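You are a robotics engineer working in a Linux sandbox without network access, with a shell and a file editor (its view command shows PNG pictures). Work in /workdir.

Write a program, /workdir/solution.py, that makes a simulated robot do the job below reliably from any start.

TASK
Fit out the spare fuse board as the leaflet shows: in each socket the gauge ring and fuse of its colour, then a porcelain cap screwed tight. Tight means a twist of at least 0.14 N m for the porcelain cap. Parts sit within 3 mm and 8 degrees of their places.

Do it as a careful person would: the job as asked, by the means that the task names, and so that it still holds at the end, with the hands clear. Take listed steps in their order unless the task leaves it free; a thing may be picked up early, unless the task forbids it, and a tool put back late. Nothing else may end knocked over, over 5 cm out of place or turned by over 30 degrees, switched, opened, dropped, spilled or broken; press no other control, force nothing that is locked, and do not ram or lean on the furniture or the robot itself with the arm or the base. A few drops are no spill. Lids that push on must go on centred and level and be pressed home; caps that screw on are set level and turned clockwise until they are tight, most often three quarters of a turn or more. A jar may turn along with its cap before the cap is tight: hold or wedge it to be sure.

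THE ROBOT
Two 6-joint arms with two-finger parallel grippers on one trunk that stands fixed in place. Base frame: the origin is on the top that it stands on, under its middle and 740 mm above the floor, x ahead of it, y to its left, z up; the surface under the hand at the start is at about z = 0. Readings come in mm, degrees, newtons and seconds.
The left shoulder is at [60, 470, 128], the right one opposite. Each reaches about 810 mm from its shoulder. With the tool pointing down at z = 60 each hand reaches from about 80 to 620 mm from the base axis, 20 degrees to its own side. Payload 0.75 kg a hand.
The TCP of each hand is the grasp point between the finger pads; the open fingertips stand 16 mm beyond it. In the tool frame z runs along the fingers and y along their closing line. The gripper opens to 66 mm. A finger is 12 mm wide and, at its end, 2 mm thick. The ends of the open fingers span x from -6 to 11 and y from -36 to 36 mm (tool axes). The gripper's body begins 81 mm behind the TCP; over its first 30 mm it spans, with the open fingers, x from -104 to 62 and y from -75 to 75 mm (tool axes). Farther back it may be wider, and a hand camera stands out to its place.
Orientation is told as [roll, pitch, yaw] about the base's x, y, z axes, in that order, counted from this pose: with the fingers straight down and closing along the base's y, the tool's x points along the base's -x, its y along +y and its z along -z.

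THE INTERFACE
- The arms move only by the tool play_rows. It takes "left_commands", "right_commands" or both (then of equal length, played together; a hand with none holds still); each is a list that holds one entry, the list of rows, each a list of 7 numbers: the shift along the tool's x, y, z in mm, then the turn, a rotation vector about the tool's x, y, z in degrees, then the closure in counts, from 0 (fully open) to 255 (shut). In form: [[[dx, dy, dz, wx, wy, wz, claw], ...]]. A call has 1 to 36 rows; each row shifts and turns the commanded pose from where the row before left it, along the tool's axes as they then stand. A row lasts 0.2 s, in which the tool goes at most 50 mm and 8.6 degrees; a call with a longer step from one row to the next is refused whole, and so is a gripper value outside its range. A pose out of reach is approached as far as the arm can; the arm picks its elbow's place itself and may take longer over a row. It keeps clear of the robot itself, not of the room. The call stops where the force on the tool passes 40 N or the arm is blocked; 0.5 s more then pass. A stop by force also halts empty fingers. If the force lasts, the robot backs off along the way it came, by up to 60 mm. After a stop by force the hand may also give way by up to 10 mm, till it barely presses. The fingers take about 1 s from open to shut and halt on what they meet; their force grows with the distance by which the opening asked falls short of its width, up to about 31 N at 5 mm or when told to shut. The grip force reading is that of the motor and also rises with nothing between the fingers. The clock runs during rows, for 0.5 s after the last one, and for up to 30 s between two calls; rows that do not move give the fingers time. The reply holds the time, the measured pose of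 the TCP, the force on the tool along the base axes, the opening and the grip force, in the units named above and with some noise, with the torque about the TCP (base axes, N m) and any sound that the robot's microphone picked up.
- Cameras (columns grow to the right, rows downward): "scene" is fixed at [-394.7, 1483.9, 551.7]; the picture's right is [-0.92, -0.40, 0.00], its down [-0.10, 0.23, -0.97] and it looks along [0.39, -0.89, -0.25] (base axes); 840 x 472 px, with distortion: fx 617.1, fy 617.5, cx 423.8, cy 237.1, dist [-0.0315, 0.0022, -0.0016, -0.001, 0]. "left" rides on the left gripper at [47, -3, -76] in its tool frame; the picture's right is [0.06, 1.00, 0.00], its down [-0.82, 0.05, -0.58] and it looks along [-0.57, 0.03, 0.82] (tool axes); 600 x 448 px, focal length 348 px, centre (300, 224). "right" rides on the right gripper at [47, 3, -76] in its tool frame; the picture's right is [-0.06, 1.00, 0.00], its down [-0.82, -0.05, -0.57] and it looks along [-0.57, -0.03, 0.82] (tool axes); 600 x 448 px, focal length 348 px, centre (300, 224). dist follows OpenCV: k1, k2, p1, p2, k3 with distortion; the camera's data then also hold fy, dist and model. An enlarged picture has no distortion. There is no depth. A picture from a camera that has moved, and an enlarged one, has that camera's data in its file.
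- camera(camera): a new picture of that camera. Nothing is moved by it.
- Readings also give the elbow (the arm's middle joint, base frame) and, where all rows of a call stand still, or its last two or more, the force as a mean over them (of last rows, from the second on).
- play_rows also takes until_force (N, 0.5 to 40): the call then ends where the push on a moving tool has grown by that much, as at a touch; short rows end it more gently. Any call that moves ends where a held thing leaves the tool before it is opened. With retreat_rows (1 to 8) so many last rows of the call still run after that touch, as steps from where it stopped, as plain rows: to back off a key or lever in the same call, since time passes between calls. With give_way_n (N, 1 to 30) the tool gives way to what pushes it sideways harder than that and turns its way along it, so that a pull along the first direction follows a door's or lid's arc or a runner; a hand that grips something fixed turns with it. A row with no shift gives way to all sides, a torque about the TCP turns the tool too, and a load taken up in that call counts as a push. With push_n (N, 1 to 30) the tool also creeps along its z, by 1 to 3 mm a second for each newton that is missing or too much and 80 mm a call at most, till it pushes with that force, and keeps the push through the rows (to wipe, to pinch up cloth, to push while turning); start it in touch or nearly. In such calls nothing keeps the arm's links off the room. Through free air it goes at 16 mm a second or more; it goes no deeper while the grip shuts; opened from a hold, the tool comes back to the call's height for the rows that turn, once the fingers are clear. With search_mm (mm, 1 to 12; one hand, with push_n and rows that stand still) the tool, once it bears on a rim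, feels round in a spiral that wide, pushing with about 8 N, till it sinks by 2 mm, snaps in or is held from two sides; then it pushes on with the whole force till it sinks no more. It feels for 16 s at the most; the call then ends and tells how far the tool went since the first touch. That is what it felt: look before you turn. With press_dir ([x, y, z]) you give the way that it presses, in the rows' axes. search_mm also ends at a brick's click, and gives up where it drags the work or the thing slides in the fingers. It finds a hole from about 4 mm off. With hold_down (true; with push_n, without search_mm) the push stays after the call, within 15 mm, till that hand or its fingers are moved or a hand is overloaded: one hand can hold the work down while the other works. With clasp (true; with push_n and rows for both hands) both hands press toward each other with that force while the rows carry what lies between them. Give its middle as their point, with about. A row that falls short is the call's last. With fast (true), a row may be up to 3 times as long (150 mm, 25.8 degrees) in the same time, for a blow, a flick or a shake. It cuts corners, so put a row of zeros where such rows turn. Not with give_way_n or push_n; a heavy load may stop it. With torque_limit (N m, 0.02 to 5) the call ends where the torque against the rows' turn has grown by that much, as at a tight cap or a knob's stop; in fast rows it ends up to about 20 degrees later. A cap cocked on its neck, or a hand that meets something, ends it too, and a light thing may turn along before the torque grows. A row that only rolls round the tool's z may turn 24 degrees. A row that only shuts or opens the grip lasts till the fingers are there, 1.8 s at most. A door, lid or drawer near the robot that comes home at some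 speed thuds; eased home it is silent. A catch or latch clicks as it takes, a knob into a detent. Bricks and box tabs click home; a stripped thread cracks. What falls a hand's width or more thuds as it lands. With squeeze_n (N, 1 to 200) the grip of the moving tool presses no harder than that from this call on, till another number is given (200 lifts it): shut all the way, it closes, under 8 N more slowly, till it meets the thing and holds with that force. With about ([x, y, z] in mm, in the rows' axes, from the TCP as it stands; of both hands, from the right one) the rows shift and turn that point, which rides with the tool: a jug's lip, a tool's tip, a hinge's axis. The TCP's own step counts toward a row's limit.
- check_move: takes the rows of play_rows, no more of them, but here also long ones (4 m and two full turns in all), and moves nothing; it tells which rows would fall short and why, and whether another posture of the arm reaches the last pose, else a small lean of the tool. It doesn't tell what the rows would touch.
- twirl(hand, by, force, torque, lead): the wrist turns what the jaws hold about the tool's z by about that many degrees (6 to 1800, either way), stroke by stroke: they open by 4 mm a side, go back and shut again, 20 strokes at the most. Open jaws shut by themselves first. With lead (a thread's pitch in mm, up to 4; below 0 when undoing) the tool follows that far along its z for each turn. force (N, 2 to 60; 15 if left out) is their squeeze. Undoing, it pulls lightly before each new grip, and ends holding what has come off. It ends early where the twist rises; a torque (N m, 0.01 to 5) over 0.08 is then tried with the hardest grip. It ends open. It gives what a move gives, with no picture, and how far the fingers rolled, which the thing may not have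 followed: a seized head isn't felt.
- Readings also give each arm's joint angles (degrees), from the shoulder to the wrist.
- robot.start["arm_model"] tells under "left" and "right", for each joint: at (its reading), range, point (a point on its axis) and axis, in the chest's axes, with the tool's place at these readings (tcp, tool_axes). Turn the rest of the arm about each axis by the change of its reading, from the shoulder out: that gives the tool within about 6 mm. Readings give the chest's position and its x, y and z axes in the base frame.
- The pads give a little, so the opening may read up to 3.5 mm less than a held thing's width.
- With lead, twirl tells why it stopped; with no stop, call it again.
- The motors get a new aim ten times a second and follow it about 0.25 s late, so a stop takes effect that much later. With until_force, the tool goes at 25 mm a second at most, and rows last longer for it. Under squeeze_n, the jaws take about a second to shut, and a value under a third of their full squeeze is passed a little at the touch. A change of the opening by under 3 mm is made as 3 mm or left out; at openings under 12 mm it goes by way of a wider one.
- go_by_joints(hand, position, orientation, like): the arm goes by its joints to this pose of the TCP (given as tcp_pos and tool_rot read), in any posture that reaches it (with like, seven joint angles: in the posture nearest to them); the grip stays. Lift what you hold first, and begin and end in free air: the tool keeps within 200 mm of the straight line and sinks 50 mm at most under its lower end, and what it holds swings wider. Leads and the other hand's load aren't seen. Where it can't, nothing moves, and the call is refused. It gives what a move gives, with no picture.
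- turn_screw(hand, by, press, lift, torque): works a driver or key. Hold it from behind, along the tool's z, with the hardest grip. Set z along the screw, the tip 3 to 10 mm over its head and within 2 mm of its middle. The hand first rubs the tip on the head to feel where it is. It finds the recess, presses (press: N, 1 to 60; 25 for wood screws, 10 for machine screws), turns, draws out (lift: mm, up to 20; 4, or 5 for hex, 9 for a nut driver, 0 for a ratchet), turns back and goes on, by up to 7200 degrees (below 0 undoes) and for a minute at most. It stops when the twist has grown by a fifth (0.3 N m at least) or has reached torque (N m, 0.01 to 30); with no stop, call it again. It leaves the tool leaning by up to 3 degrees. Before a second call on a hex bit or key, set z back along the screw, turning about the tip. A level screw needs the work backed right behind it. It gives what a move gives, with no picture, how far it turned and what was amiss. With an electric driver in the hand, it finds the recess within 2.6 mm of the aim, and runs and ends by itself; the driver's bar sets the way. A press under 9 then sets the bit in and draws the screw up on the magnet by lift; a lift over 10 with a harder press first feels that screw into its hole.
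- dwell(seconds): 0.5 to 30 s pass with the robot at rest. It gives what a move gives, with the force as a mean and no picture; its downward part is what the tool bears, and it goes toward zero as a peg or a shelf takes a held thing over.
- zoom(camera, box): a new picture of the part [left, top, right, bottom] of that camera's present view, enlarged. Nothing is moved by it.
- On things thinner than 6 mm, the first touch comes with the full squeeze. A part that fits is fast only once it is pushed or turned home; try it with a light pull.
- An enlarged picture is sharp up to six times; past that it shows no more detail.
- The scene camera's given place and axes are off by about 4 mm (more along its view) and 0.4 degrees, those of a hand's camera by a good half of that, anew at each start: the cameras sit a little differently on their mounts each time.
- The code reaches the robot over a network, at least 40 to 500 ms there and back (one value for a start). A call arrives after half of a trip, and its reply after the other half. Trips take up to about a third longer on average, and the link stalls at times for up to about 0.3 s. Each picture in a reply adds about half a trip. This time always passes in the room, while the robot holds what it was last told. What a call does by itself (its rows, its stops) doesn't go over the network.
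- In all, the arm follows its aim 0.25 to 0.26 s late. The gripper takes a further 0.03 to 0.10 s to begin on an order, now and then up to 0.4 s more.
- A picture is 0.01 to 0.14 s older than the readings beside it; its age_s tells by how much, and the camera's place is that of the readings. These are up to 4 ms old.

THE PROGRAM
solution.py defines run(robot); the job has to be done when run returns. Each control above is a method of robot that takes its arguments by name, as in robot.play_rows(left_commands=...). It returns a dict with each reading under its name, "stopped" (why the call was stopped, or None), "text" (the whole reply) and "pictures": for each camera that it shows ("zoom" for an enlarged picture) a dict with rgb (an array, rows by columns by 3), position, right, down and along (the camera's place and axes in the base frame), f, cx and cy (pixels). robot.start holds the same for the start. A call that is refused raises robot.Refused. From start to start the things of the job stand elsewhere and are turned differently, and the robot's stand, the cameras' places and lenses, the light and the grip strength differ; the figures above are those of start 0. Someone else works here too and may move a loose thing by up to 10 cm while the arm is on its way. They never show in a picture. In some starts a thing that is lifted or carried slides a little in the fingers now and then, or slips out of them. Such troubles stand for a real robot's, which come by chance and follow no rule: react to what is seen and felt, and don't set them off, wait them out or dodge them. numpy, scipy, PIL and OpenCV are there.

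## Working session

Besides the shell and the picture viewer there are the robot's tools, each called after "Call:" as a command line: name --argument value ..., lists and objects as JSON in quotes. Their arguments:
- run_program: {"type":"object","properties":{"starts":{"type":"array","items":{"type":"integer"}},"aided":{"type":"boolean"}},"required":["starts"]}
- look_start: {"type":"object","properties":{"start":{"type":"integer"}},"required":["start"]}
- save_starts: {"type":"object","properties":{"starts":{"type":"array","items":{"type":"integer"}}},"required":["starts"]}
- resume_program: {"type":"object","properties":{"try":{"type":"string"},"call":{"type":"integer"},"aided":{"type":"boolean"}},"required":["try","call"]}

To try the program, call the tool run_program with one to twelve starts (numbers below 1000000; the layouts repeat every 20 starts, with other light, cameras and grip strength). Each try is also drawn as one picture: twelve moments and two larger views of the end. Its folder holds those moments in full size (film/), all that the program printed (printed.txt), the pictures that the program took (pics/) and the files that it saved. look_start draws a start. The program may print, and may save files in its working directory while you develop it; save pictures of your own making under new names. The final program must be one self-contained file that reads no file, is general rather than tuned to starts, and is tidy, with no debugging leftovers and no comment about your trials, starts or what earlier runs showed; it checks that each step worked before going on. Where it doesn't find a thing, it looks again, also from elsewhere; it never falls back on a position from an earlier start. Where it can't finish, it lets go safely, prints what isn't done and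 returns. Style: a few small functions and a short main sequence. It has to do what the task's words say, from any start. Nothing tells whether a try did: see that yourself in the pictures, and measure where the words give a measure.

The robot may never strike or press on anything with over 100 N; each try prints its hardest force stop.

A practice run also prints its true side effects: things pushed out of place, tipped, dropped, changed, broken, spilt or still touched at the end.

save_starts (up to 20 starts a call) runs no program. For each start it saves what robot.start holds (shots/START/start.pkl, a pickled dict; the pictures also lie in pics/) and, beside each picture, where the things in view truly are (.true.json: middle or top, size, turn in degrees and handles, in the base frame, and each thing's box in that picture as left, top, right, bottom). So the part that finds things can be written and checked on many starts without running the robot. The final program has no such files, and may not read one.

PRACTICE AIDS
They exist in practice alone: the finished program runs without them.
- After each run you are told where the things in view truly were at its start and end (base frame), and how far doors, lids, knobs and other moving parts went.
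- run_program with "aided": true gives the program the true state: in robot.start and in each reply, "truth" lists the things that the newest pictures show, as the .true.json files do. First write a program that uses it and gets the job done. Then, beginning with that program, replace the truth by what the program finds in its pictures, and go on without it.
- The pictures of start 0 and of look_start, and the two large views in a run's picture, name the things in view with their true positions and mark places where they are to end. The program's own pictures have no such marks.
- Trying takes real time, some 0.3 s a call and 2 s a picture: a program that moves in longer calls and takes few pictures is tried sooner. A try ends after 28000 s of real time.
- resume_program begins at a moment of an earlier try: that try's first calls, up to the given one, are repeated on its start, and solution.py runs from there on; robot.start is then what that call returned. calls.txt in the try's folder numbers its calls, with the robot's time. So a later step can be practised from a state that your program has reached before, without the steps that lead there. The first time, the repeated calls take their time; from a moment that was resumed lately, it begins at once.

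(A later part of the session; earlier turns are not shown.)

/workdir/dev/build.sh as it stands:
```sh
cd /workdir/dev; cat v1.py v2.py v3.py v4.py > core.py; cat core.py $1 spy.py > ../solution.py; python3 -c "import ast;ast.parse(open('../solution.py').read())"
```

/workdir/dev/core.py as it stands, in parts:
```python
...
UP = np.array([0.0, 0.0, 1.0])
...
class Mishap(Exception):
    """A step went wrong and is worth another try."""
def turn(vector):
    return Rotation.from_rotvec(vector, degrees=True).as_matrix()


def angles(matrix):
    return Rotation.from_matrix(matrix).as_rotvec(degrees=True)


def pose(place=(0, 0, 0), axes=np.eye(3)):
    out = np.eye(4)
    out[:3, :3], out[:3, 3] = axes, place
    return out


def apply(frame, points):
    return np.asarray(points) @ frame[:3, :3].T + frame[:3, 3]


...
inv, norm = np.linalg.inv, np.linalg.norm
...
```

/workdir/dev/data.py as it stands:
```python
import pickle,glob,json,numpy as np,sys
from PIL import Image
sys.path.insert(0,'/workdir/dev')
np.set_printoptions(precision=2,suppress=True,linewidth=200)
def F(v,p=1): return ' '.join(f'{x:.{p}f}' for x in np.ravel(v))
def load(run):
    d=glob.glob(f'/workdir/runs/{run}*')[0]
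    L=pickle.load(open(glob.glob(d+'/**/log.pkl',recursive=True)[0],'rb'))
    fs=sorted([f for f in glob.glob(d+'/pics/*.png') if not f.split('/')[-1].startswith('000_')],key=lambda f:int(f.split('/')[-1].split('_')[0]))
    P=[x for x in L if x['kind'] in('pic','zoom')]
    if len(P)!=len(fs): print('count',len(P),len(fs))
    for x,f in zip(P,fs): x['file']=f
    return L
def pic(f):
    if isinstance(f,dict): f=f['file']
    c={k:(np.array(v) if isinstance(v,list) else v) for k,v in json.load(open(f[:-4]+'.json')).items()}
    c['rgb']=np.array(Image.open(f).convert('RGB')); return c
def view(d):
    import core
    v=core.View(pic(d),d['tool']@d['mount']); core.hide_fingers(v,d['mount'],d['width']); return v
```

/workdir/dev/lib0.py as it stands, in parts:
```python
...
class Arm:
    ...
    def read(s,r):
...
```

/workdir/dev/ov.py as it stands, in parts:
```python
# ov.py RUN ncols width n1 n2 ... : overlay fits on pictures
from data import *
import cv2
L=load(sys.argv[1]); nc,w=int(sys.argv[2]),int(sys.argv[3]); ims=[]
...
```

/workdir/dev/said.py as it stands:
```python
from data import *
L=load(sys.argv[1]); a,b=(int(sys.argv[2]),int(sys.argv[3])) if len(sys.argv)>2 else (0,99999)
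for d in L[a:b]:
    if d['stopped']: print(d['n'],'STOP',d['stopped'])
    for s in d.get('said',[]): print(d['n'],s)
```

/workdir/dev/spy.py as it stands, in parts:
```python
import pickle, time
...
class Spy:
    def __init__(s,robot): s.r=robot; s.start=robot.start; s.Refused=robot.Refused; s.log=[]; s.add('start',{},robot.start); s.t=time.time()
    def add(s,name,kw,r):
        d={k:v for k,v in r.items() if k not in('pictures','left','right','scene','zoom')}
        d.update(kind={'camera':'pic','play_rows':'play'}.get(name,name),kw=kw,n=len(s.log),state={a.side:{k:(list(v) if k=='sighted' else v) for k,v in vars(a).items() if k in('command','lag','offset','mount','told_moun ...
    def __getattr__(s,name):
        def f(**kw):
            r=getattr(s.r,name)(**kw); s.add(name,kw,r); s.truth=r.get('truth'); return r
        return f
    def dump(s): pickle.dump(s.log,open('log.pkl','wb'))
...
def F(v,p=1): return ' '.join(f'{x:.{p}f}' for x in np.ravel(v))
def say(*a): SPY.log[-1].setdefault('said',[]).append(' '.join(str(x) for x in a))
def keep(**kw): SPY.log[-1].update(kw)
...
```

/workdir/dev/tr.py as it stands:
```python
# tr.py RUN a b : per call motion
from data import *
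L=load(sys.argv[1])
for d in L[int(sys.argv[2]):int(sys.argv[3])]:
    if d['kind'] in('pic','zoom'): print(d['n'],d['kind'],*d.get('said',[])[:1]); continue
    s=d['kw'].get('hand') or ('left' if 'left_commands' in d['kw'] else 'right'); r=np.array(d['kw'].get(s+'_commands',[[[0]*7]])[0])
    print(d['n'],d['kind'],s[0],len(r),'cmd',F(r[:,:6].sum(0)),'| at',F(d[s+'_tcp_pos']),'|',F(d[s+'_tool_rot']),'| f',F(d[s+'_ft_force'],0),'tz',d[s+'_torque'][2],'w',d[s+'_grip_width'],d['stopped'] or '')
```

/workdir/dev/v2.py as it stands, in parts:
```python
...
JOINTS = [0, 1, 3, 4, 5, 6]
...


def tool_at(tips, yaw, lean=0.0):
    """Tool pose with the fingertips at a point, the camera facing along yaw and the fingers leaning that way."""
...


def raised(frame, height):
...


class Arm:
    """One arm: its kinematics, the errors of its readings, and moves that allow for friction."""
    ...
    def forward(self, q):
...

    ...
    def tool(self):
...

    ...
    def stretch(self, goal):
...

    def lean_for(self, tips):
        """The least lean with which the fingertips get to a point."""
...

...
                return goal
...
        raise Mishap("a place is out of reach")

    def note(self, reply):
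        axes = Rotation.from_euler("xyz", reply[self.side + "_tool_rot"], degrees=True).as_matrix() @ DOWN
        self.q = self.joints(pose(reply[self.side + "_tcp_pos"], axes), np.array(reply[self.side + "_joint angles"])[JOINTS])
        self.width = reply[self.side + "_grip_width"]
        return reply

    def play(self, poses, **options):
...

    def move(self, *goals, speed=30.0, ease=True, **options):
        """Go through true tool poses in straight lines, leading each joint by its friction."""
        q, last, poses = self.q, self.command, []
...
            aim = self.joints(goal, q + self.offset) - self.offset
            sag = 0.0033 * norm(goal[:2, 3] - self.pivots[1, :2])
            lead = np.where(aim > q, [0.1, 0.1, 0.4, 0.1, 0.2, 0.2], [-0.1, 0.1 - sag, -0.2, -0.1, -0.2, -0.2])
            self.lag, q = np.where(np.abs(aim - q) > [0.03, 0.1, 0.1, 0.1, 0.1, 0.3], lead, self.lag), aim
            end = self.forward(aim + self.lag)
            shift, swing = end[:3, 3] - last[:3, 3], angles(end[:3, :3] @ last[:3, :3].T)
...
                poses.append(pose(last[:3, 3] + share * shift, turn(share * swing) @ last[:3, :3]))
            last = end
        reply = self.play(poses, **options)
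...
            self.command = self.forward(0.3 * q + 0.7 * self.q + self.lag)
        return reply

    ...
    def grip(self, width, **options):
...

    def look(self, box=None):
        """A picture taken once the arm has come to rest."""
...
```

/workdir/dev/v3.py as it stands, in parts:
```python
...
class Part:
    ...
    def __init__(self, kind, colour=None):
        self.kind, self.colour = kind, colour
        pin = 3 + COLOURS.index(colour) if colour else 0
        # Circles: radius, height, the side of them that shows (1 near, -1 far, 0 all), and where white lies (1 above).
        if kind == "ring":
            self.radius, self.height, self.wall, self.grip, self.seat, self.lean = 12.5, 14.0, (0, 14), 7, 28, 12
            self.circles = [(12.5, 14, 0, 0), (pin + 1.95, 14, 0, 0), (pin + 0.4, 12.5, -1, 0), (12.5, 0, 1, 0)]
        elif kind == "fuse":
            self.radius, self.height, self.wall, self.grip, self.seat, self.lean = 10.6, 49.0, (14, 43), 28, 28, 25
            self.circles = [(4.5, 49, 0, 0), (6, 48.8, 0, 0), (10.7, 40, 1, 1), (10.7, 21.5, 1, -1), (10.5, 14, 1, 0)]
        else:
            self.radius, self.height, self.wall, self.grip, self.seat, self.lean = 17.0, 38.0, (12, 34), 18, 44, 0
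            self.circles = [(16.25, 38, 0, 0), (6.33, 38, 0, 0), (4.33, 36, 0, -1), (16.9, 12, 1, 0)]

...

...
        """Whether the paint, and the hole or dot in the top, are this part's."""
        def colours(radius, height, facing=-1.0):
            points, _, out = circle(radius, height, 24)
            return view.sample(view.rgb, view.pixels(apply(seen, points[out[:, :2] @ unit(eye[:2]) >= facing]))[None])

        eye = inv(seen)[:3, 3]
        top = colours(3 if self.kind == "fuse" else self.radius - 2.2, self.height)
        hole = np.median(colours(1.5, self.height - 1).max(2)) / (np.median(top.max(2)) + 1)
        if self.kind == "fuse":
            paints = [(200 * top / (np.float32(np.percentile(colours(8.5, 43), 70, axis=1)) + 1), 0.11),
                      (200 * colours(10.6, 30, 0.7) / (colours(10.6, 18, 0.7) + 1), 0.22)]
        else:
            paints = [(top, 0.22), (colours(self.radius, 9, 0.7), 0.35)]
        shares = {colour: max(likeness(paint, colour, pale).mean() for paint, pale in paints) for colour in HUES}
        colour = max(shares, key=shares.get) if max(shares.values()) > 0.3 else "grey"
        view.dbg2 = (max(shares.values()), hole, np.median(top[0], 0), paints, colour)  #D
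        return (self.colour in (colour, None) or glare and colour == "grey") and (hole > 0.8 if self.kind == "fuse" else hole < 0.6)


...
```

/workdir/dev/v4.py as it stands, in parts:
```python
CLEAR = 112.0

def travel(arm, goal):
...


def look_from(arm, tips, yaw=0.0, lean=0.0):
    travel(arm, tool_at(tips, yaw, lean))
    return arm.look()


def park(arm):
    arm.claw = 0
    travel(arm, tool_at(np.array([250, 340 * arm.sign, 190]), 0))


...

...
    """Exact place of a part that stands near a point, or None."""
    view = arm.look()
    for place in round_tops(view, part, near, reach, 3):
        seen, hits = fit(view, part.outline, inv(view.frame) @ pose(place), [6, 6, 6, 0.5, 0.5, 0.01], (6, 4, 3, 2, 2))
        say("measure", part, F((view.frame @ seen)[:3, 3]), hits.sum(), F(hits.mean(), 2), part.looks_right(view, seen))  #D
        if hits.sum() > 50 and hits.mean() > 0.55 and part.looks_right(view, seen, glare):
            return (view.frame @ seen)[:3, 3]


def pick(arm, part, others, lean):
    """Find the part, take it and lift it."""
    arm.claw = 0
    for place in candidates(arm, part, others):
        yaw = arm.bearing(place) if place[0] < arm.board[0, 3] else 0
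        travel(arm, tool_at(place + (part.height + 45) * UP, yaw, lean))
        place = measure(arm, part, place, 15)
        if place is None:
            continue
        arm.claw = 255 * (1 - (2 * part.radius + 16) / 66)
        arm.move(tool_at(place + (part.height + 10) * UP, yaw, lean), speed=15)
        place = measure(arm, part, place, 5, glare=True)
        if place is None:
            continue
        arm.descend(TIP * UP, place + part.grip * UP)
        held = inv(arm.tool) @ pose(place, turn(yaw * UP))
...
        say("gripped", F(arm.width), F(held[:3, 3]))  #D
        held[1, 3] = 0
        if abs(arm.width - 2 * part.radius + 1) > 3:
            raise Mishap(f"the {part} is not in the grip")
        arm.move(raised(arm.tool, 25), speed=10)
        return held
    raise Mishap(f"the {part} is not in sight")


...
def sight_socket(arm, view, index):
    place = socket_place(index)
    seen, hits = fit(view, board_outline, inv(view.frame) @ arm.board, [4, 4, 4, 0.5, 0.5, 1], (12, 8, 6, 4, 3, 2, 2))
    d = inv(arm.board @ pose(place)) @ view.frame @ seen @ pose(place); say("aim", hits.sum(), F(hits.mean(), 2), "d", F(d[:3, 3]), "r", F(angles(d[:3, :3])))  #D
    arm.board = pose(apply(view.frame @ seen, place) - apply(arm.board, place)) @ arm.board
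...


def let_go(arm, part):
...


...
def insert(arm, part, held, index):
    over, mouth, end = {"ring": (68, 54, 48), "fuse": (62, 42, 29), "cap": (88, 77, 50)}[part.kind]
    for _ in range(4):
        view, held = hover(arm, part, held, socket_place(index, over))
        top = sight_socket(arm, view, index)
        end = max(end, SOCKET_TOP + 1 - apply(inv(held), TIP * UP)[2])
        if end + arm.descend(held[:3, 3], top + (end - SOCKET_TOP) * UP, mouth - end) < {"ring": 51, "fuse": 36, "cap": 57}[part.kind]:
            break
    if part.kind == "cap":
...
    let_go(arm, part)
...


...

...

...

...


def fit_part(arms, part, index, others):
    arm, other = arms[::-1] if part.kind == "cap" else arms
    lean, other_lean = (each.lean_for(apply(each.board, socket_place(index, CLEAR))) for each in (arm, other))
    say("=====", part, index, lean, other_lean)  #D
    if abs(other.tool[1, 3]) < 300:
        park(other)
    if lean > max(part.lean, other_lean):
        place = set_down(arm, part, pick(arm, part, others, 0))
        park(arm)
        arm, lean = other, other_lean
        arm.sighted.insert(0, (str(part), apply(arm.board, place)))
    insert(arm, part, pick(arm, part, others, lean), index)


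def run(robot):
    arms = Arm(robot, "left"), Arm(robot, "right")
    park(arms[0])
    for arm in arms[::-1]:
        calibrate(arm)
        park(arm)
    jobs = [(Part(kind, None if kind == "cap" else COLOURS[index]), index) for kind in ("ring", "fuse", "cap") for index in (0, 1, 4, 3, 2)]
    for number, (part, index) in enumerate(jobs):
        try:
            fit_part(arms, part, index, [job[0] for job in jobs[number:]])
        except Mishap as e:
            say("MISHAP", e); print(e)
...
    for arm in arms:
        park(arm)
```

```bash
cd /workdir/dev
python3 - <<'E'
s=open('v2.py').read()
a=s.index('    def lean_for('); b=s.index('    def note(')
s=s[:a]+'''    def lean_for(self, tips):
        """The least lean with which the fingertips get to a point."""
        return next((lean for lean in range(60) if self.stretch(tool_at(tips, self.bearing(tips), lean)) < REACH - 6), 60)

    def within_reach(self, goal):
        """The pose, leaned about the fingertips as far as its distance demands."""
        tips = apply(goal, TIP * UP)
        swing = turn(turn(self.bearing(tips) * UP) @ [0, -0.5, 0])
        for _ in range(100):
            if self.stretch(goal) < REACH:
                return goal
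            goal = pose(tips - swing @ tips, swing) @ goal
        raise Mishap("a place is out of reach")

'''+s[b:]
s=s.replace("TIP = 16.1\n","TIP, REACH = 16.1, 594.0\n")
s=s.replace('''        for goal in goals:
            if self.stretch(goal) > 599:
                raise Mishap("a place is out of reach")
''','''        for goal in map(self.within_reach, goals):
''')
s=s.replace("speed=30.0)","speed=30.0, ease=True, **options)").replace("reply = self.play(poses)\n","reply = self.play(poses, **options)\n")
s=s.replace('''            count = int(1.5 * max(norm(shift) / speed, norm(swing) / 8)) + 2
            for share in np.arange(1, count + 1) / count:
                share = share * share * (3 - 2 * share)
''','''            rows = max(norm(shift) / speed, norm(swing) / 8)
            shares = np.linspace(0, 1, int(1.5 * rows + 1 if ease else rows) + 2)[1:]
            for share in shares ** 2 * (3 - 2 * shares) if ease else shares:
''')
s=s.replace('''        if not reply["stopped"]:
            self.command = self.forward(0.3''','''        if ease and not reply["stopped"]:
            self.command = self.forward(0.3''')
open('v2.py','w').write(s)

s=open('v3.py').read()
s=s.replace("def looks_right(self, view, seen):","def looks_right(self, view, seen, glare=False):")
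s=s.replace("return self.colour in (colour, None) and (","return (self.colour in (colour, None) or glare and colour == \"grey\") and (")
s=s.replace("18, 44, 8","18, 44, 0")
open('v3.py','w').write(s)

s=open('v4.py').read()
a=s.index('def travel('); b=s.index('def park(')
s=s[:a]+'''def travel(arm, goal):
    """Up, across and down to a pose, unwinding the wrist on the way."""
    start, end = (raised(each, max(0, CLEAR - apply(each, TIP * UP)[2])) for each in (arm.tool, goal))
    way = [start] * int(start[2, 3] > arm.tool[2, 3] + 4)
    if abs(arm.q[5]) > 80:
        way.append(start @ inv(arm.forward(arm.q)) @ arm.forward(np.r_[arm.q[:5], 0]))
    arm.move(*way, *[end] * int(end[2, 3] > goal[2, 3] + 4), goal)


def look_from(arm, tips, yaw=0.0, lean=0.0):
    travel(arm, tool_at(tips, yaw, lean))
    return arm.look()


'''+s[b:]
s=s.replace("def measure(arm, part, near, reach):","def measure(arm, part, near, reach, glare=False):")
s=s.replace("hits.mean() > 0.55 and part.looks_right(view, seen)","hits.mean() > 0.55 and part.looks_right(view, seen, glare)")
s=s.replace("measure(arm, part, place, 5)","measure(arm, part, place, 5, glare=True)")
s=s.replace("        arm.grip(0)\n","        arm.grip(0, squeeze_n=200)\n")
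s=s.replace('''    return apply(view.frame @ seen, place)
''','''    arm.board = pose(apply(view.frame @ seen, place) - apply(arm.board, place)) @ arm.board
    return apply(arm.board, place)
''')
s=s.replace('"cap": (88, 77, 46)','"cap": (88, 77, 50)')
s=s.replace('''        arm.look()
        screw(arm, index)
    let_go(arm, part)
    arm.look()
''','''        screw(arm, held)
    let_go(arm, part)
    look_from(arm, top + (part.seat + part.height - 30 + 12 * (part.kind == "ring")) * UP); keep(check=(part.kind, index))  #D
''')
a=s.index('def screw('); b=s.index('def fit_part(')
s=s[:a]+'''def screw(arm, held):
    """Turn the cap clockwise about its own axis, stroke by stroke, till it resists; gives the twist reached."""
    foot = (arm.tool @ held)[:3, 3] - 2 * UP
    bearing = arm.bearing(foot)

    def turned(angle, sunk=0.0):
        return pose(foot - sunk * UP, turn((bearing + angle) * UP)) @ inv(held)

    def stroke(start, end, lead, **options):
        steps = np.linspace(start, end, int(abs(end - start) / 30) + 2)[1:]
        return arm.move(*[turned(angle, lead * (start - angle) / 360) for angle in steps], ease=False, **options)

    span = next((angle for angle in range(40, 150, 5) if max(arm.stretch(turned(side * angle)) for side in (-1, 1)) > REACH - 4), 150)
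    start, total = angles((arm.tool @ inv(turned(0)))[:3, :3])[2], 0
    while total < 1500 and not stroke(start, -span, 3.6, torque_limit=0.2)["stopped"]:
        total, start = total + start + span, span
        say("stroke", F(total, 0), F((arm.tool @ held)[:3, 3] - foot))  #D
        arm.grip(46)
        stroke(-span, span, 0)
        arm.grip(0, squeeze_n=24)
    twists = [0]
    while len(twists) < 8 and max(twists) < 0.3:
        twists.append(arm.play([arm.command @ held @ pose(axes=turn(-2 * UP)) @ inv(held)])[arm.side + "_torque"][2])
    say("tight", F(total + start - angles((arm.tool @ inv(turned(0)))[:3, :3])[2], 0), span, F(twists, 2))  #D
    return max(twists)


'''+s[b:]
s=s.replace("for index in (2, 1, 0, 3, 4)","for index in (0, 1, 4, 3, 2)")
s=s.replace('''            say("MISHAP", e); print(e)
''','''            say("MISHAP", e); print(e)
            for arm in arms: park(arm)
''')
open('v4.py','w').write(s)
s=open('spy.py').read()
s=s.replace("kw=kw,n=len(s.log)); s.log.append(d)","kw=kw,n=len(s.log),state={a.side:{k:(list(v) if k=='sighted' else v) for k,v in vars(a).items() if k in('command','lag','offset','mount','told_mount','board','claw','sighted')} for a in ARMS}); s.log.append(d)")
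s=s.replace("class Spy:","ARMS=[]; _init=Arm.__init__\ndef _i(s,*a): _init(s,*a); ARMS.append(s)\nArm.__init__=_i\nclass Spy:")
open('spy.py','w').write(s)
E
sh build.sh
```

```text
(no output)
```

Call:
run_program --starts '[0,1,4,5,6,7,8,9]' --aided true

```text
start 0: the program ran to its end; ended at 1391 s after 832 calls; force stops 0; side effects: none; picture: runs/015_start0/film.png
truly, at the start (base frame, mm): spare fuse board middle [405.0, -56.0, 27.0], turned -89.0 degrees; gauge ring middle [289.0, 231.0, 12.0], turned -86.0 degrees; fuse cartridge middle [439.0, 302.0, 32.0], turned -86.0 degrees; gauge ring middle [349.0, 360.0, 12.0], turned -86.0 degrees; fuse cartridge middle [445.0, 214.0, 32.0], turned -86.0 degrees; gauge ring middle [319.0, 293.0, 12.0], turned -86.0 degrees; fuse cartridge middle [432.0, 390.0, 32.0], turned -86.0 degrees; gauge ring middle [280.0, 350.0, 12.0], turned -86.0 degrees; fuse cartridge middle [442.0, 258.0, 32.0], turned -86.0 degrees; gauge ring middle [359.0, 231.0, 12.0], turned -86.0 degrees; fuse cartridge middle [436.0, 346.0, 32.0], turned -86.0 degrees; porcelain cap middle [259.0, -363.0, 24.0], turned -91.0 degrees; porcelain cap middle [222.0, -465.0, 24.0], turned -82.0 degrees; porcelain cap middle [322.0, -424.0, 24.0], turned -91.0 degrees; porcelain cap middle [389.0, -365.0, 24.0], turned -91.0 degrees; porcelain cap middle [386.0, -485.0, 24.0], turned -91.0 degrees
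truly, at the end (base frame, mm): spare fuse board middle [403.0, -55.0, 27.0], turned -89.0 degrees; fuse cartridge middle [415.0, 70.0, 53.0], turned -75.0 degrees; fuse cartridge middle [416.0, 8.0, 53.0], turned -139.0 degrees; gauge ring middle [416.0, -55.0, 35.0], turned -68.0 degrees; fuse cartridge middle [417.0, -55.0, 53.0], turned -128.0 degrees; gauge ring middle [418.0, -119.0, 35.0], turned -128.0 degrees; fuse cartridge middle [418.0, -119.0, 53.0], turned -151.0 degrees; porcelain cap middle [418.0, -118.0, 63.0], turned 149.0 degrees; porcelain cap middle [415.0, 71.0, 63.0], turned -108.0 degrees; porcelain cap middle [416.0, 8.0, 63.0], turned -177.0 degrees; porcelain cap middle [419.0, -181.0, 63.0], turned 161.0 degrees; porcelain cap middle [417.0, -55.0, 63.0], turned -124.0 degrees; porcelain cap tray middle [347.0, -424.0, 7.0], turned -91.0 degrees; fuse tray middle [383.0, 298.0, 11.0], turned -86.0 degrees; yellow t-shirt middle [442.0, 549.0, 32.0], its own corners (two of the hem, then the upper outer ends) [[521.0, 553.0, 1.0], [449.0, 545.0, 1.0], [393.0, 647.0, 1.0], [497.0, 472.0, 1.0]], the middle of its top edge [358.0, 571.0, 5.0], 20% lying open; fuse board leaflet middle [628.0, -164.0, 133.0], turned -90.0 degrees

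start 1: the program ran to its end; ended at 1482 s after 790 calls; force stops 0; side effects: none; picture: runs/015_start1/film.png
truly, at the start (base frame, mm): spare fuse board middle [408.0, -52.0, 27.0], turned -78.0 degrees; gauge ring middle [304.0, 220.0, 12.0], turned -82.0 degrees; fuse cartridge middle [449.0, 301.0, 32.0], turned -82.0 degrees; gauge ring middle [356.0, 354.0, 12.0], turned -82.0 degrees; fuse cartridge middle [461.0, 214.0, 32.0], turned -82.0 degrees; gauge ring middle [330.0, 285.0, 12.0], turned -82.0 degrees; fuse cartridge middle [437.0, 388.0, 32.0], turned -82.0 degrees; gauge ring middle [287.0, 339.0, 12.0], turned -82.0 degrees; fuse cartridge middle [455.0, 257.0, 32.0], turned -82.0 degrees; gauge ring middle [374.0, 225.0, 12.0], turned -82.0 degrees; fuse cartridge middle [443.0, 344.0, 32.0], turned -82.0 degrees; porcelain cap middle [285.0, -385.0, 24.0], turned 70.0 degrees; porcelain cap middle [105.0, -267.0, 19.0], turned 59.0 degrees; porcelain cap middle [360.0, -382.0, 24.0], turned -90.0 degrees; porcelain cap middle [425.0, -322.0, 24.0], turned -90.0 degrees; porcelain cap middle [425.0, -442.0, 24.0], turned -90.0 degrees
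truly, at the end (base frame, mm): spare fuse board middle [407.0, -52.0, 27.0], turned -78.0 degrees; fuse cartridge middle [393.0, 74.0, 53.0], turned -81.0 degrees; fuse cartridge middle [407.0, 13.0, 53.0], turned -144.0 degrees; gauge ring middle [420.0, -49.0, 35.0], turned -55.0 degrees; fuse cartridge middle [420.0, -49.0, 53.0], turned -135.0 degrees; gauge ring middle [434.0, -110.0, 35.0], turned -108.0 degrees; fuse cartridge middle [434.0, -110.0, 53.0], turned -143.0 degrees; porcelain cap middle [434.0, -110.0, 63.0], turned -33.0 degrees; porcelain cap middle [420.0, -49.0, 63.0], turned -73.0 degrees; porcelain cap middle [407.0, 13.0, 63.0], turned 162.0 degrees; porcelain cap middle [447.0, -172.0, 63.0], turned 163.0 degrees; porcelain cap middle [393.0, 75.0, 63.0], turned -111.0 degrees; porcelain cap tray middle [385.0, -382.0, 7.0], turned -90.0 degrees; fuse tray middle [392.0, 295.0, 11.0], turned -82.0 degrees; yellow t-shirt middle [442.0, 549.0, 32.0], its own corners (two of the hem, then the upper outer ends) [[521.0, 553.0, 1.0], [449.0, 545.0, 1.0], [393.0, 647.0, 1.0], [497.0, 472.0, 1.0]], the middle of its top edge [358.0, 571.0, 5.0], 20% lying open

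start 4: the program ran to its end; ended at 1241 s after 684 calls; force stops 0; side effects: none; picture: runs/015_start4/film.png
truly, at the start (base frame, mm): spare fuse board middle [408.0, -8.0, 27.0], turned -97.0 degrees; gauge ring middle [285.0, 248.0, 12.0], turned -90.0 degrees; fuse cartridge middle [440.0, 308.0, 32.0], turned -90.0 degrees; gauge ring middle [355.0, 373.0, 12.0], turned -90.0 degrees; fuse cartridge middle [440.0, 220.0, 32.0], turned -90.0 degrees; gauge ring middle [320.0, 308.0, 12.0], turned -90.0 degrees; fuse cartridge middle [440.0, 396.0, 32.0], turned -90.0 degrees; gauge ring middle [285.0, 368.0, 12.0], turned -90.0 degrees; fuse cartridge middle [440.0, 264.0, 32.0], turned -90.0 degrees; gauge ring middle [355.0, 243.0, 12.0], turned -90.0 degrees; fuse cartridge middle [440.0, 352.0, 32.0], turned -90.0 degrees; porcelain cap middle [264.0, -333.0, 24.0], turned -17.0 degrees; porcelain cap middle [258.0, -407.0, 24.0], turned -79.0 degrees; porcelain cap middle [360.0, -332.0, 24.0], turned -90.0 degrees; porcelain cap middle [425.0, -272.0, 24.0], turned -90.0 degrees; porcelain cap middle [425.0, -392.0, 24.0], turned -90.0 degrees
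truly, at the end (base frame, mm): spare fuse board middle [407.0, -7.0, 27.0], turned -96.0 degrees; gauge ring middle [435.0, 117.0, 35.0], turned -48.0 degrees; fuse cartridge middle [435.0, 117.0, 53.0], turned -88.0 degrees; fuse cartridge middle [427.0, 54.0, 53.0], turned -124.0 degrees; gauge ring middle [421.0, -8.0, 35.0], turned -62.0 degrees; fuse cartridge middle [420.0, -8.0, 53.0], turned -147.0 degrees; gauge ring middle [414.0, -71.0, 35.0], turned -135.0 degrees; fuse cartridge middle [414.0, -71.0, 53.0], turned -144.0 degrees; porcelain cap middle [421.0, -8.0, 63.0], turned -103.0 degrees; porcelain cap middle [423.0, -287.0, 24.0], turned -89.0 degrees; porcelain cap middle [427.0, 54.0, 63.0], turned -159.0 degrees; porcelain cap tray middle [385.0, -332.0, 7.0], turned -90.0 degrees; fuse tray middle [384.0, 309.0, 11.0], turned -90.0 degrees; yellow t-shirt middle [442.0, 599.0, 32.0], its own corners (two of the hem, then the upper outer ends) [[521.0, 603.0, 1.0], [449.0, 595.0, 1.0], [393.0, 697.0, 1.0], [497.0, 522.0, 1.0]], the middle of its top edge [358.0, 621.0, 5.0], 20% lying open
the porcelain cap slipped out

start 5: the program ran to its end; ended at 1265 s after 801 calls; force stops 0; side effects: none; picture: runs/015_start5/film.png
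truly, at the start (base frame, mm): spare fuse board middle [403.0, -55.0, 27.0], turned -85.0 degrees; gauge ring middle [305.0, 254.0, 12.0], turned -94.0 degrees; fuse cartridge middle [464.0, 302.0, 32.0], turned -94.0 degrees; gauge ring middle [384.0, 373.0, 12.0], turned -94.0 degrees; fuse cartridge middle [457.0, 214.0, 32.0], turned -94.0 degrees; gauge ring middle [344.0, 311.0, 12.0], turned -94.0 degrees; fuse cartridge middle [471.0, 390.0, 32.0], turned -94.0 degrees; gauge ring middle [314.0, 374.0, 12.0], turned -94.0 degrees; fuse cartridge middle [461.0, 258.0, 32.0], turned -94.0 degrees; gauge ring middle [374.0, 244.0, 12.0], turned -94.0 degrees; fuse cartridge middle [467.0, 346.0, 32.0], turned -94.0 degrees; porcelain cap middle [228.0, -387.0, 24.0], turned -96.0 degrees; porcelain cap middle [232.0, -487.0, 24.0], turned -87.0 degrees; porcelain cap middle [335.0, -395.0, 24.0], turned -91.0 degrees; porcelain cap middle [402.0, -336.0, 24.0], turned -91.0 degrees; porcelain cap middle [399.0, -456.0, 24.0], turned -91.0 degrees
truly, at the end (base frame, mm): spare fuse board middle [392.0, -55.0, 27.0], turned -88.0 degrees; gauge ring middle [402.0, 70.0, 35.0], turned -54.0 degrees; fuse cartridge middle [402.0, 70.0, 53.0], turned -98.0 degrees; fuse cartridge middle [403.0, 8.0, 53.0], turned -153.0 degrees; gauge ring middle [405.0, -54.0, 35.0], turned -138.0 degrees; fuse cartridge middle [405.0, -54.0, 53.0], turned -152.0 degrees; gauge ring middle [408.0, -117.0, 35.0], turned -141.0 degrees; fuse cartridge middle [407.0, -118.0, 53.0], turned -169.0 degrees; porcelain cap middle [407.0, -118.0, 63.0], turned 155.0 degrees; porcelain cap middle [409.0, -181.0, 71.0], turned 162.0 degrees; porcelain cap middle [404.0, 8.0, 63.0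], turned 155.0 degrees; porcelain cap middle [389.0, -339.0, 24.0], turned -53.0 degrees; porcelain cap middle [406.0, -55.0, 63.0], turned 179.0 degrees; porcelain cap tray middle [359.0, -396.0, 7.0], turned -91.0 degrees; fuse tray middle [407.0, 307.0, 11.0], turned -94.0 degrees; yellow t-shirt middle [442.0, 549.0, 32.0], its own corners (two of the hem, then the upper outer ends) [[521.0, 553.0, 1.0], [449.0, 545.0, 1.0], [393.0, 647.0, 1.0], [496.0, 472.0, 1.0]], the middle of its top edge [358.0, 571.0, 5.0], 20% lying open
the porcelain cap slipped out

start 6: the program ran to its end; ended at 1146 s after 680 calls; force stops 0; side effects: none; picture: runs/015_start6/film.png
truly, at the start (base frame, mm): spare fuse board middle [325.0, -12.0, 27.0], turned -90.0 degrees; gauge ring middle [235.0, 248.0, 12.0], turned -90.0 degrees; fuse cartridge middle [390.0, 308.0, 32.0], turned -90.0 degrees; gauge ring middle [305.0, 373.0, 12.0], turned -90.0 degrees; fuse cartridge middle [390.0, 220.0, 32.0], turned -90.0 degrees; gauge ring middle [270.0, 308.0, 12.0], turned -90.0 degrees; fuse cartridge middle [390.0, 396.0, 32.0], turned -90.0 degrees; gauge ring middle [235.0, 368.0, 12.0], turned -90.0 degrees; fuse cartridge middle [390.0, 264.0, 32.0], turned -90.0 degrees; gauge ring middle [305.0, 243.0, 12.0], turned -90.0 degrees; fuse cartridge middle [390.0, 352.0, 32.0], turned -90.0 degrees; porcelain cap middle [240.0, -322.0, 24.0], turned -21.0 degrees; porcelain cap middle [94.0, -335.0, 19.0], turned -6.0 degrees; porcelain cap middle [310.0, -332.0, 24.0], turned -90.0 degrees; porcelain cap middle [375.0, -272.0, 24.0], turned -90.0 degrees; porcelain cap middle [375.0, -392.0, 24.0], turned -90.0 degrees
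truly, at the end (base frame, mm): spare fuse board middle [324.0, -12.0, 27.0], turned -90.0 degrees; fuse cartridge middle [339.0, 114.0, 53.0], turned -90.0 degrees; fuse cartridge middle [339.0, 51.0, 53.0], turned -87.0 degrees; gauge ring middle [339.0, -13.0, 35.0], turned -109.0 degrees; fuse cartridge middle [339.0, -13.0, 53.0], turned -149.0 degrees; gauge ring middle [338.0, -76.0, 35.0], turned -136.0 degrees; fuse cartridge middle [339.0, -75.0, 53.0], turned -152.0 degrees; porcelain cap middle [338.0, -75.0, 63.0], turned -150.0 degrees; porcelain cap middle [94.0, -335.0, 19.0], turned -6.0 degrees; porcelain cap middle [339.0, 51.0, 63.0], turned -135.0 degrees; porcelain cap middle [339.0, 114.0, 63.0], turned -107.0 degrees; porcelain cap middle [338.0, -138.0, 63.0], turned 180.0 degrees; porcelain cap tray middle [335.0, -332.0, 7.0], turned -90.0 degrees; fuse tray middle [333.0, 309.0, 11.0], turned -90.0 degrees; yellow t-shirt middle [392.0, 599.0, 32.0], its own corners (two of the hem, then the upper outer ends) [[471.0, 603.0, 1.0], [399.0, 595.0, 1.0], [343.0, 697.0, 1.0], [446.0, 522.0, 1.0]], the middle of its top edge [308.0, 621.0, 5.0], 20% lying open
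the porcelain cap is not in sight

start 7: the program ran to its end; ended at 1156 s after 708 calls; force stops 0; side effects: none; picture: runs/015_start7/film.png
truly, at the start (base frame, mm): spare fuse board middle [390.0, 58.0, 27.0], turned -89.0 degrees; gauge ring middle [291.0, 325.0, 12.0], turned -84.0 degrees; fuse cartridge middle [440.0, 400.0, 32.0], turned -84.0 degrees; gauge ring middle [349.0, 456.0, 12.0], turned -84.0 degrees; fuse cartridge middle [448.0, 312.0, 32.0], turned -84.0 degrees; gauge ring middle [320.0, 388.0, 12.0], turned -84.0 degrees; fuse cartridge middle [431.0, 487.0, 32.0], turned -84.0 degrees; gauge ring middle [279.0, 444.0, 12.0], turned -84.0 degrees; fuse cartridge middle [444.0, 356.0, 32.0], turned -84.0 degrees; gauge ring middle [361.0, 327.0, 12.0], turned -84.0 degrees; fuse cartridge middle [435.0, 443.0, 32.0], turned -84.0 degrees; porcelain cap middle [280.0, -276.0, 24.0], turned -158.0 degrees; porcelain cap middle [201.0, -342.0, 19.0], turned 161.0 degrees; porcelain cap middle [360.0, -282.0, 24.0], turned -90.0 degrees; porcelain cap middle [425.0, -342.0, 24.0], turned -90.0 degrees; fuse tray middle [385.0, 394.0, 11.0], turned -84.0 degrees
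truly, at the end (base frame, mm): spare fuse board middle [387.0, 57.0, 27.0], turned -91.0 degrees; fuse cartridge middle [401.0, 120.0, 53.0], turned -84.0 degrees; fuse cartridge middle [401.0, 57.0, 53.0], turned -80.0 degrees; fuse cartridge middle [400.0, -6.0, 53.0], turned -139.0 degrees; porcelain cap middle [399.0, -69.0, 63.0], turned 70.0 degrees; porcelain cap middle [401.0, 57.0, 63.0], turned 97.0 degrees; porcelain cap middle [401.0, 120.0, 63.0], turned -144.0 degrees; porcelain cap middle [400.0, -6.0, 63.0], turned -144.0 degrees; porcelain cap middle [402.0, 183.0, 63.0], turned -105.0 degrees; fuse tray middle [382.0, 395.0, 11.0], turned -84.0 degrees; porcelain cap tray middle [385.0, -282.0, 7.0], turned -90.0 degrees; yellow t-shirt middle [442.0, 649.0, 32.0], its own corners (two of the hem, then the upper outer ends) [[521.0, 653.0, 1.0], [449.0, 645.0, 1.0], [393.0, 747.0, 1.0], [497.0, 572.0, 1.0]], the middle of its top edge [358.0, 671.0, 5.0], 20% lying open

start 8: the program ran to its end; ended at 1135 s after 654 calls; force stops 0; side effects: none; picture: runs/015_start8/film.png
truly, at the start (base frame, mm): spare fuse board middle [375.0, 38.0, 27.0], turned -90.0 degrees; gauge ring middle [285.0, 298.0, 12.0], turned -90.0 degrees; fuse cartridge middle [440.0, 358.0, 32.0], turned -90.0 degrees; gauge ring middle [355.0, 423.0, 12.0], turned -90.0 degrees; fuse cartridge middle [440.0, 270.0, 32.0], turned -90.0 degrees; gauge ring middle [320.0, 358.0, 12.0], turned -90.0 degrees; fuse cartridge middle [440.0, 446.0, 32.0], turned -90.0 degrees; gauge ring middle [285.0, 418.0, 12.0], turned -90.0 degrees; fuse cartridge middle [440.0, 314.0, 32.0], turned -90.0 degrees; gauge ring middle [355.0, 293.0, 12.0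], turned -90.0 degrees; fuse cartridge middle [440.0, 402.0, 32.0], turned -90.0 degrees; porcelain cap middle [136.0, -259.0, 19.0], turned -40.0 degrees; porcelain cap middle [178.0, -341.0, 19.0], turned -46.0 degrees; porcelain cap middle [360.0, -282.0, 24.0], turned -90.0 degrees; porcelain cap middle [425.0, -222.0, 24.0], turned -90.0 degrees; porcelain cap middle [425.0, -342.0, 24.0], turned -90.0 degrees
truly, at the end (base frame, mm): spare fuse board middle [372.0, 36.0, 27.0], turned -91.0 degrees; gauge ring middle [389.0, 161.0, 35.0], turned -53.0 degrees; fuse cartridge middle [389.0, 161.0, 53.0], turned -91.0 degrees; fuse cartridge middle [387.0, 99.0, 53.0], turned -91.0 degrees; fuse cartridge middle [386.0, 35.0, 53.0], turned -88.0 degrees; fuse cartridge middle [385.0, -27.0, 53.0], turned -173.0 degrees; porcelain cap middle [386.0, 36.0, 63.0], turned -133.0 degrees; porcelain cap middle [385.0, -27.0, 63.0], turned 149.0 degrees; porcelain cap middle [387.0, 99.0, 63.0], turned -144.0 degrees; porcelain cap middle [384.0, -90.0, 63.0], turned -173.0 degrees; porcelain cap middle [298.0, 61.0, 19.0], turned 7.0 degrees; porcelain cap tray middle [385.0, -282.0, 7.0], turned -90.0 degrees; fuse tray middle [383.0, 358.0, 11.0], turned -90.0 degrees; yellow t-shirt middle [442.0, 649.0, 32.0], its own corners (two of the hem, then the upper outer ends) [[521.0, 653.0, 1.0], [449.0, 645.0, 1.0], [393.0, 747.0, 1.0], [497.0, 572.0, 1.0]], the middle of its top edge [358.0, 671.0, 5.0], 20% lying open
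the porcelain cap slipped out

start 9: the program ran to its end; ended at 1522 s after 811 calls; force stops 0; side effects: none; picture: runs/015_start9/film.png
truly, at the start (base frame, mm): spare fuse board middle [401.0, -50.0, 27.0], turned -96.0 degrees; gauge ring middle [286.0, 216.0, 12.0], turned -85.0 degrees; fuse cartridge middle [435.0, 290.0, 32.0], turned -85.0 degrees; gauge ring middle [344.0, 347.0, 12.0], turned -85.0 degrees; fuse cartridge middle [443.0, 202.0, 32.0], turned -85.0 degrees; gauge ring middle [315.0, 279.0, 12.0], turned -85.0 degrees; fuse cartridge middle [427.0, 378.0, 32.0], turned -85.0 degrees; gauge ring middle [275.0, 336.0, 12.0], turned -85.0 degrees; fuse cartridge middle [439.0, 246.0, 32.0], turned -85.0 degrees; gauge ring middle [356.0, 217.0, 12.0], turned -85.0 degrees; fuse cartridge middle [431.0, 334.0, 32.0], turned -85.0 degrees; porcelain cap middle [283.0, -360.0, 24.0], turned -85.0 degrees; porcelain cap middle [264.0, -445.0, 24.0], turned -68.0 degrees; porcelain cap middle [413.0, -350.0, 24.0], turned -85.0 degrees; fuse tray middle [380.0, 285.0, 11.0], turned -85.0 degrees; fuse board leaflet middle [635.0, -62.0, 133.0], turned -90.0 degrees
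truly, at the end (base frame, mm): spare fuse board middle [397.0, -49.0, 27.0], turned -95.0 degrees; fuse cartridge middle [422.0, 75.0, 53.0], turned -83.0 degrees; fuse cartridge middle [417.0, 12.0, 53.0], turned -138.0 degrees; gauge ring middle [411.0, -50.0, 35.0], turned -103.0 degrees; fuse cartridge middle [411.0, -50.0, 53.0], turned -134.0 degrees; fuse cartridge middle [406.0, -113.0, 53.0], turned -140.0 degrees; porcelain cap middle [416.0, 12.0, 63.0], turned 167.0 degrees; porcelain cap middle [406.0, -113.0, 63.0], turned -158.0 degrees; porcelain cap middle [400.0, -176.0, 63.0], turned -179.0 degrees; porcelain cap middle [422.0, 75.0, 63.0], turned -126.0 degrees; porcelain cap middle [411.0, -50.0, 63.0], turned 179.0 degrees; fuse tray middle [377.0, 286.0, 11.0], turned -85.0 degrees; porcelain cap tray middle [378.0, -413.0, 7.0], turned -85.0 degrees; yellow t-shirt middle [442.0, 549.0, 32.0], its own corners (two of the hem, then the upper outer ends) [[521.0, 553.0, 1.0], [449.0, 545.0, 1.0], [393.0, 647.0, 1.0], [497.0, 472.0, 1.0]], the middle of its top edge [358.0, 571.0, 5.0], 20% lying open
```

```bash
cd /workdir/dev
python3 - <<'E'
from data import *
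for s in (0,1,4,5,6,7,8,9):
    L=load(f'015_start{s}'); cur=''; print('--- start',s); T=[]
    for d in L:
        ex=[l for l in d['text'].split('\n') if l and not l.startswith(('left','right','time','chest','stopped','taken','scene'))] if d['kind']=='play' else []
        if ex: print(d['n'],cur,ex[0][:100])
        if d['stopped'] and 'torque' not in d['stopped'] and 'changed by' not in d['stopped']: print(d['n'],cur,'STOP',d['stopped'][:80])
        for x in d.get('said',[]):
            w=x.split()
            if w[0]=='=====': cur=' '.join(w[1:4])
            if w[0]=='held' and (float(w[3])<.7 or max(abs(float(t)) for t in w[5:8]+w[9:12])>2): print(d['n'],cur,x)
            if w[0]=='aim' and (float(w[2])<.62 or max(abs(float(t)) for t in w[4:7])>6): print(d['n'],cur,x)
            if w[0]=='descend' and float(w[5])>4 and 'cap' not in cur and float(w[4])>3: print(d['n'],cur,x)
            if w[0]=='MISHAP': print(d['n'],cur,x)
            if w[0]=='tight': T.append(x[6:])
    print(' | '.join(T))
E
```

```text
--- start 0
575 porcelain cap 1 held 32.5 41 0.42 d 3.0 0.0 2.7 r 0.1 -6.1 0.0
715 porcelain cap 3 aim 127 0.58 d -1.5 0.7 -0.3 r 0.0 0.2 0.2
781 porcelain cap 2 held 33.2 88 0.95 d 1.2 0.0 2.1 r -0.2 -0.2 -0.0
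813 150 0.00 0.03 0.26 0.41 | 798 40 0.00 0.16 0.32 | 812 150 0.00 0.10 0.27 0.30 | 825 150 0.00 0.04 0.29 0.26 0.26 0.28 0.39 | 815 150 0.00 -0.04 0.30
--- start 1
370 blue fuse 3 held 19.9 63 0.69 d 1.6 0.0 -1.6 r 0.1 0.1 -0.0
817 150 0.00 0.06 0.33 | 829 85 0.00 0.06 0.25 0.27 0.30 | 818 150 0.00 0.14 0.42 | 804 150 0.00 0.03 0.30 | 830 150 0.00 0.01 0.27 0.29 0.27 0.27 0.39
--- start 4
234 green fuse 0 held 19.9 63 0.68 d -0.7 -0.2 -1.1 r -0.2 -1.4 0.0
245 green fuse 0 descend 11 1.6 -1.8 3.6 10.9
386 grey fuse 2 held 19.6 85 0.89 d 2.3 -0.2 -0.8 r -0.0 -1.6 0.0
419 porcelain cap 0 STOP stopped in row 8 (right hand): the held thing left the tool; the commanded pose 
420 porcelain cap 0 held 0.0 4 0.17 d -0.0 0.0 0.8 r -0.0 1.0 0.0
420 porcelain cap 0 MISHAP the porcelain cap slipped out
847 140 0.00 0.00 0.32 | 817 150 0.00 -0.02 0.23 0.33 | 806 150 0.00 -0.06 0.25 0.26 0.29 0.25 0.35 | 819 55 0.00 0.23 0.56
--- start 5
214 grey ring 2 held 23.6 73 0.87 d 1.2 -0.1 2.2 r 0.1 0.1 -0.0
387 blue fuse 3 held 19.6 62 0.69 d -0.3 -0.1 -1.5 r 0.2 -0.4 0.0
452 porcelain cap 0 STOP stopped in row 7 (right hand): the held thing left the tool; the commanded pose 
454 porcelain cap 0 held 0.0 1 0.03 d -0.3 0.0 -0.3 r -0.0 -0.3 -0.0
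454 porcelain cap 0 MISHAP the porcelain cap slipped out
567 porcelain cap 4 held 32.8 12 0.13 d 0.0 -0.0 -0.8 r 0.1 1.7 -0.0
567 porcelain cap 4 aim 70 0.53 d 0.9 1.6 0.4 r -0.0 0.3 0.7
586 porcelain cap 4 held 32.4 25 0.27 d -2.2 0.4 1.3 r -0.1 3.0 0.0
586 porcelain cap 4 aim 25 0.18 d -2.5 -1.3 0.6 r 0.0 -0.2 -0.1
601 porcelain cap 4 held 32.3 22 0.23 d -1.0 0.3 -1.7 r -0.1 2.2 -0.0
601 porcelain cap 4 aim 64 0.48 d -5.8 -0.4 -0.3 r 0.2 0.4 -1.1
626 porcelain cap 4 held 32.5 10 0.10 d -0.4 0.0 0.2 r 0.0 0.1 -0.0
626 porcelain cap 4 aim 31 0.24 d -3.6 -1.9 0.4 r 0.0 0.1 -0.4
691 porcelain cap 3 held 33.4 53 0.57 d 2.2 -0.0 1.8 r -0.1 -3.4 0.0
691 porcelain cap 3 aim 111 0.50 d -2.5 1.3 -0.4 r 0.2 0.4 -2.9
752 porcelain cap 2 aim 69 0.26 d -0.6 0.8 -0.3 r 0.1 -0.2 -1.9
824 70 0.00 0.00 0.28 0.26 0.25 0.29 0.37 | 1625 150 0.00 0.05 0.03 0.04 0.09 0.10 0.05 0.06 | 800 150 0.00 0.12 0.26 0.31 | 812 150 0.00 0.10 0.27 0.25 0.30
--- start 6
676 porcelain cap 2 MISHAP the porcelain cap is not in sight
815 150 0.00 0.05 0.37 | 813 150 0.00 0.02 0.28 0.54 | 815 150 0.00 0.05 0.27 0.29 0.28 0.34 | 823 150 0.00 0.03 0.29 0.24 0.33
--- start 7
658 porcelain cap 2 aim 146 0.54 d -2.4 -2.0 -0.3 r 0.1 0.4 -1.3
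812 150 0.00 0.08 0.38 | 819 150 0.00 0.08 0.36 | 813 150 0.00 0.04 0.30 | 814 70 0.00 0.13 0.47 | 819 150 0.00 0.00 0.28 0.25 0.29 0.44
--- start 8
360 porcelain cap 0 STOP stopped in row 6 (left hand): the held thing left the tool; the commanded pose i
361 porcelain cap 0 held 0.0 2 0.09 d 0.7 -0.1 -0.1 r 0.0 0.6 0.0
361 porcelain cap 0 MISHAP the porcelain cap slipped out
526 porcelain cap 3 aim 134 0.57 d -1.4 0.9 0.3 r -0.0 0.4 -0.2
608 porcelain cap 2 aim 157 0.53 d -2.7 -2.5 -0.5 r 0.1 0.3 -0.8
821 150 0.00 0.04 0.24 0.28 0.33 | 816 150 0.00 -0.02 0.21 0.31 | 835 150 0.00 0.16 0.41 | 811 150 0.00 0.05 0.32
--- start 9
189 grey ring 2 held 23.5 75 0.87 d 0.9 -0.0 -1.7 r -0.1 2.4 -0.0
335 yellow fuse 4 held 20.0 71 0.77 d 2.2 0.3 -0.1 r 0.2 -0.1 0.0
395 blue fuse 3 held 20.3 57 0.62 d 0.7 -0.0 -0.6 r 0.3 -0.3 -0.0
548 porcelain cap 1 held 32.2 87 0.92 d -0.7 -0.0 -1.5 r -0.2 2.5 0.0
572 porcelain cap 1 held 32.5 49 0.52 d 1.9 0.0 2.2 r -0.2 -4.3 0.0
713 porcelain cap 3 held 32.2 84 0.88 d -0.3 0.1 -0.9 r -0.1 2.2 0.0
713 porcelain cap 3 aim 130 0.58 d -2.2 0.9 0.0 r 0.0 0.3 1.0
766 porcelain cap 2 aim 129 0.49 d -1.4 0.0 0.0 r 0.1 0.4 0.9
809 150 0.00 0.09 0.39 | 814 40 0.00 0.02 0.31 | 806 150 0.00 -0.07 0.24 0.35 | 806 150 0.00 -0.04 0.38 | 828 150 0.00 -0.03 0.27 0.29 0.31
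```

```bash
cd /workdir/dev; python3 tr.py 015_start4 416 421 | cut -c1-140; python3 tr.py 015_start5 450 453| cut -c1-140; python3 tr.py 015_start8 358 361| cut -c1-140; python3 said.py 015_start8 330 361 | cut -c1-90; python3 said.py 015_start5 550 568 | cut -c1-90; python3 said.py 015_start6 640 680 | cut -c1-90; python3 ov.py 015_start5 3 600 567 691 752 && cp m.png m1.png && python3 ov.py 015_start0 3 600 575 715 781 && python3 -c "
from PIL import Image; import numpy as np
Image.fromarray(np.vstack([np.array(Image.open(f)) for f in('m1.png','m.png')])).save('m.png')"
```

```text
416 play r 1 cmd -0.1 0.0 2.0 0.0 -0.0 0.0 | at 425.7 -271.8 38.5 | -2.4 -1.5 0.7 | f 0 1 4 tz 0.0 w 49.9 
417 play r 2 cmd 0.0 0.0 0.0 -0.0 0.0 -0.0 | at 425.6 -272.0 38.0 | -2.4 -1.4 0.7 | f -2 -1 5 tz -0.02 w 33.4 
418 play r 7 cmd -4.0 0.9 -36.5 -0.7 -1.4 -0.0 | at 424.5 -272.8 60.5 | -2.8 -1.0 0.5 | f 2 1 -7 tz 0.03 w 33.4 
419 play r 28 cmd 146.8 266.5 12.2 -0.7 -0.1 0.9 | at 415.1 -258.2 130.9 | -2.7 -1.4 0.3 | f -0 -1 -0 tz -0.01 w 0.0 stopped in row 8 (right
420 pic held 0.0 4 0.17 d -0.0 0.0 0.8 r -0.0 1.0 0.0
450 play r 1 cmd -0.1 -0.4 2.0 0.1 -0.0 0.0 | at 400.7 -336.2 42.3 | 1.6 0.2 16.8 | f 1 0 5 tz -0.08 w 49.7 
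451 play r 2 cmd 0.0 0.0 0.0 -0.0 0.0 -0.0 | at 400.5 -336.3 41.4 | 1.4 0.3 16.8 | f 4 1 7 tz 0.07 w 32.8 
452 play r 7 cmd -2.4 3.2 -35.4 -0.3 -1.4 -0.0 | at 397.3 -335.5 67.8 | 1.6 0.5 16.8 | f -3 -2 -1 tz 0.03 w 0.0 stopped in row 7 (right hand
358 play l 2 cmd 0.0 -0.0 0.0 -0.0 0.0 -0.0 | at 253.4 8.4 35.9 | -2.5 0.6 -69.4 | f 3 -8 7 tz -0.12 w 32.8 
359 play l 8 cmd -3.2 -2.1 -40.6 0.3 -1.8 0.5 | at 253.2 8.9 59.2 | -2.9 1.0 -69.6 | f 0 -2 -6 tz 0.01 w 32.8 
360 play l 21 cmd -3.1 191.0 -57.0 -1.1 -0.3 -67.3 | at 253.3 10.6 132.1 | -3.0 0.7 -70.0 | f 2 -6 3 tz -0.03 w 0.0 stopped in row 6 (left h
330 descend 5 0.0 0.2 0.6 0.0
331 gripped 33.1 0.1 -0.3 34.7
334 moving 0.9
335 held 33.1 92 0.96 d 0.3 -0.1 -0.2 r -0.1 0.6 0.0
344 descend 9 0.3 0.5 1.3 9.9
350 measure porcelain cap 262.7 9.2 0.5 113 0.93 True
352 measure porcelain cap 262.7 9.2 -0.6 112 0.92 True
357 descend 5 0.2 0.5 -0.4 0.0
358 gripped 32.8 -0.5 -0.5 33.7
360 STOP stopped in row 6 (left hand): the held thing left the tool; the commanded pose is
552 ===== porcelain cap 4 0 51
555 measure porcelain cap 231.9 -490.9 5.6 100 0.83 True
557 measure porcelain cap 232.0 -491.1 4.5 108 0.89 True
563 descend 6 -0.7 -0.5 -0.1 0.0
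564 gripped 33.0 -0.8 0.5 34.0
567 held 32.8 12 0.13 d 0.0 -0.0 -0.8 r 0.1 1.7 -0.0
567 aim 70 0.53 d 0.9 1.6 0.4 r -0.0 0.3 0.7
644 STOP stopped in row 20 (right hand): the torque grew by the amount asked; the commande
648 tight 823 150 0.00 0.03 0.29 0.24 0.33
652 ===== porcelain cap 2 0 2
654 sighted
656 moving 0.9
657 sighted
659 sighted
661 sighted
663 sighted
665 sighted
667 sighted
669 sighted
671 sighted
673 moving 0.9
674 sighted
676 sighted
676 MISHAP the porcelain cap is not in sight
```

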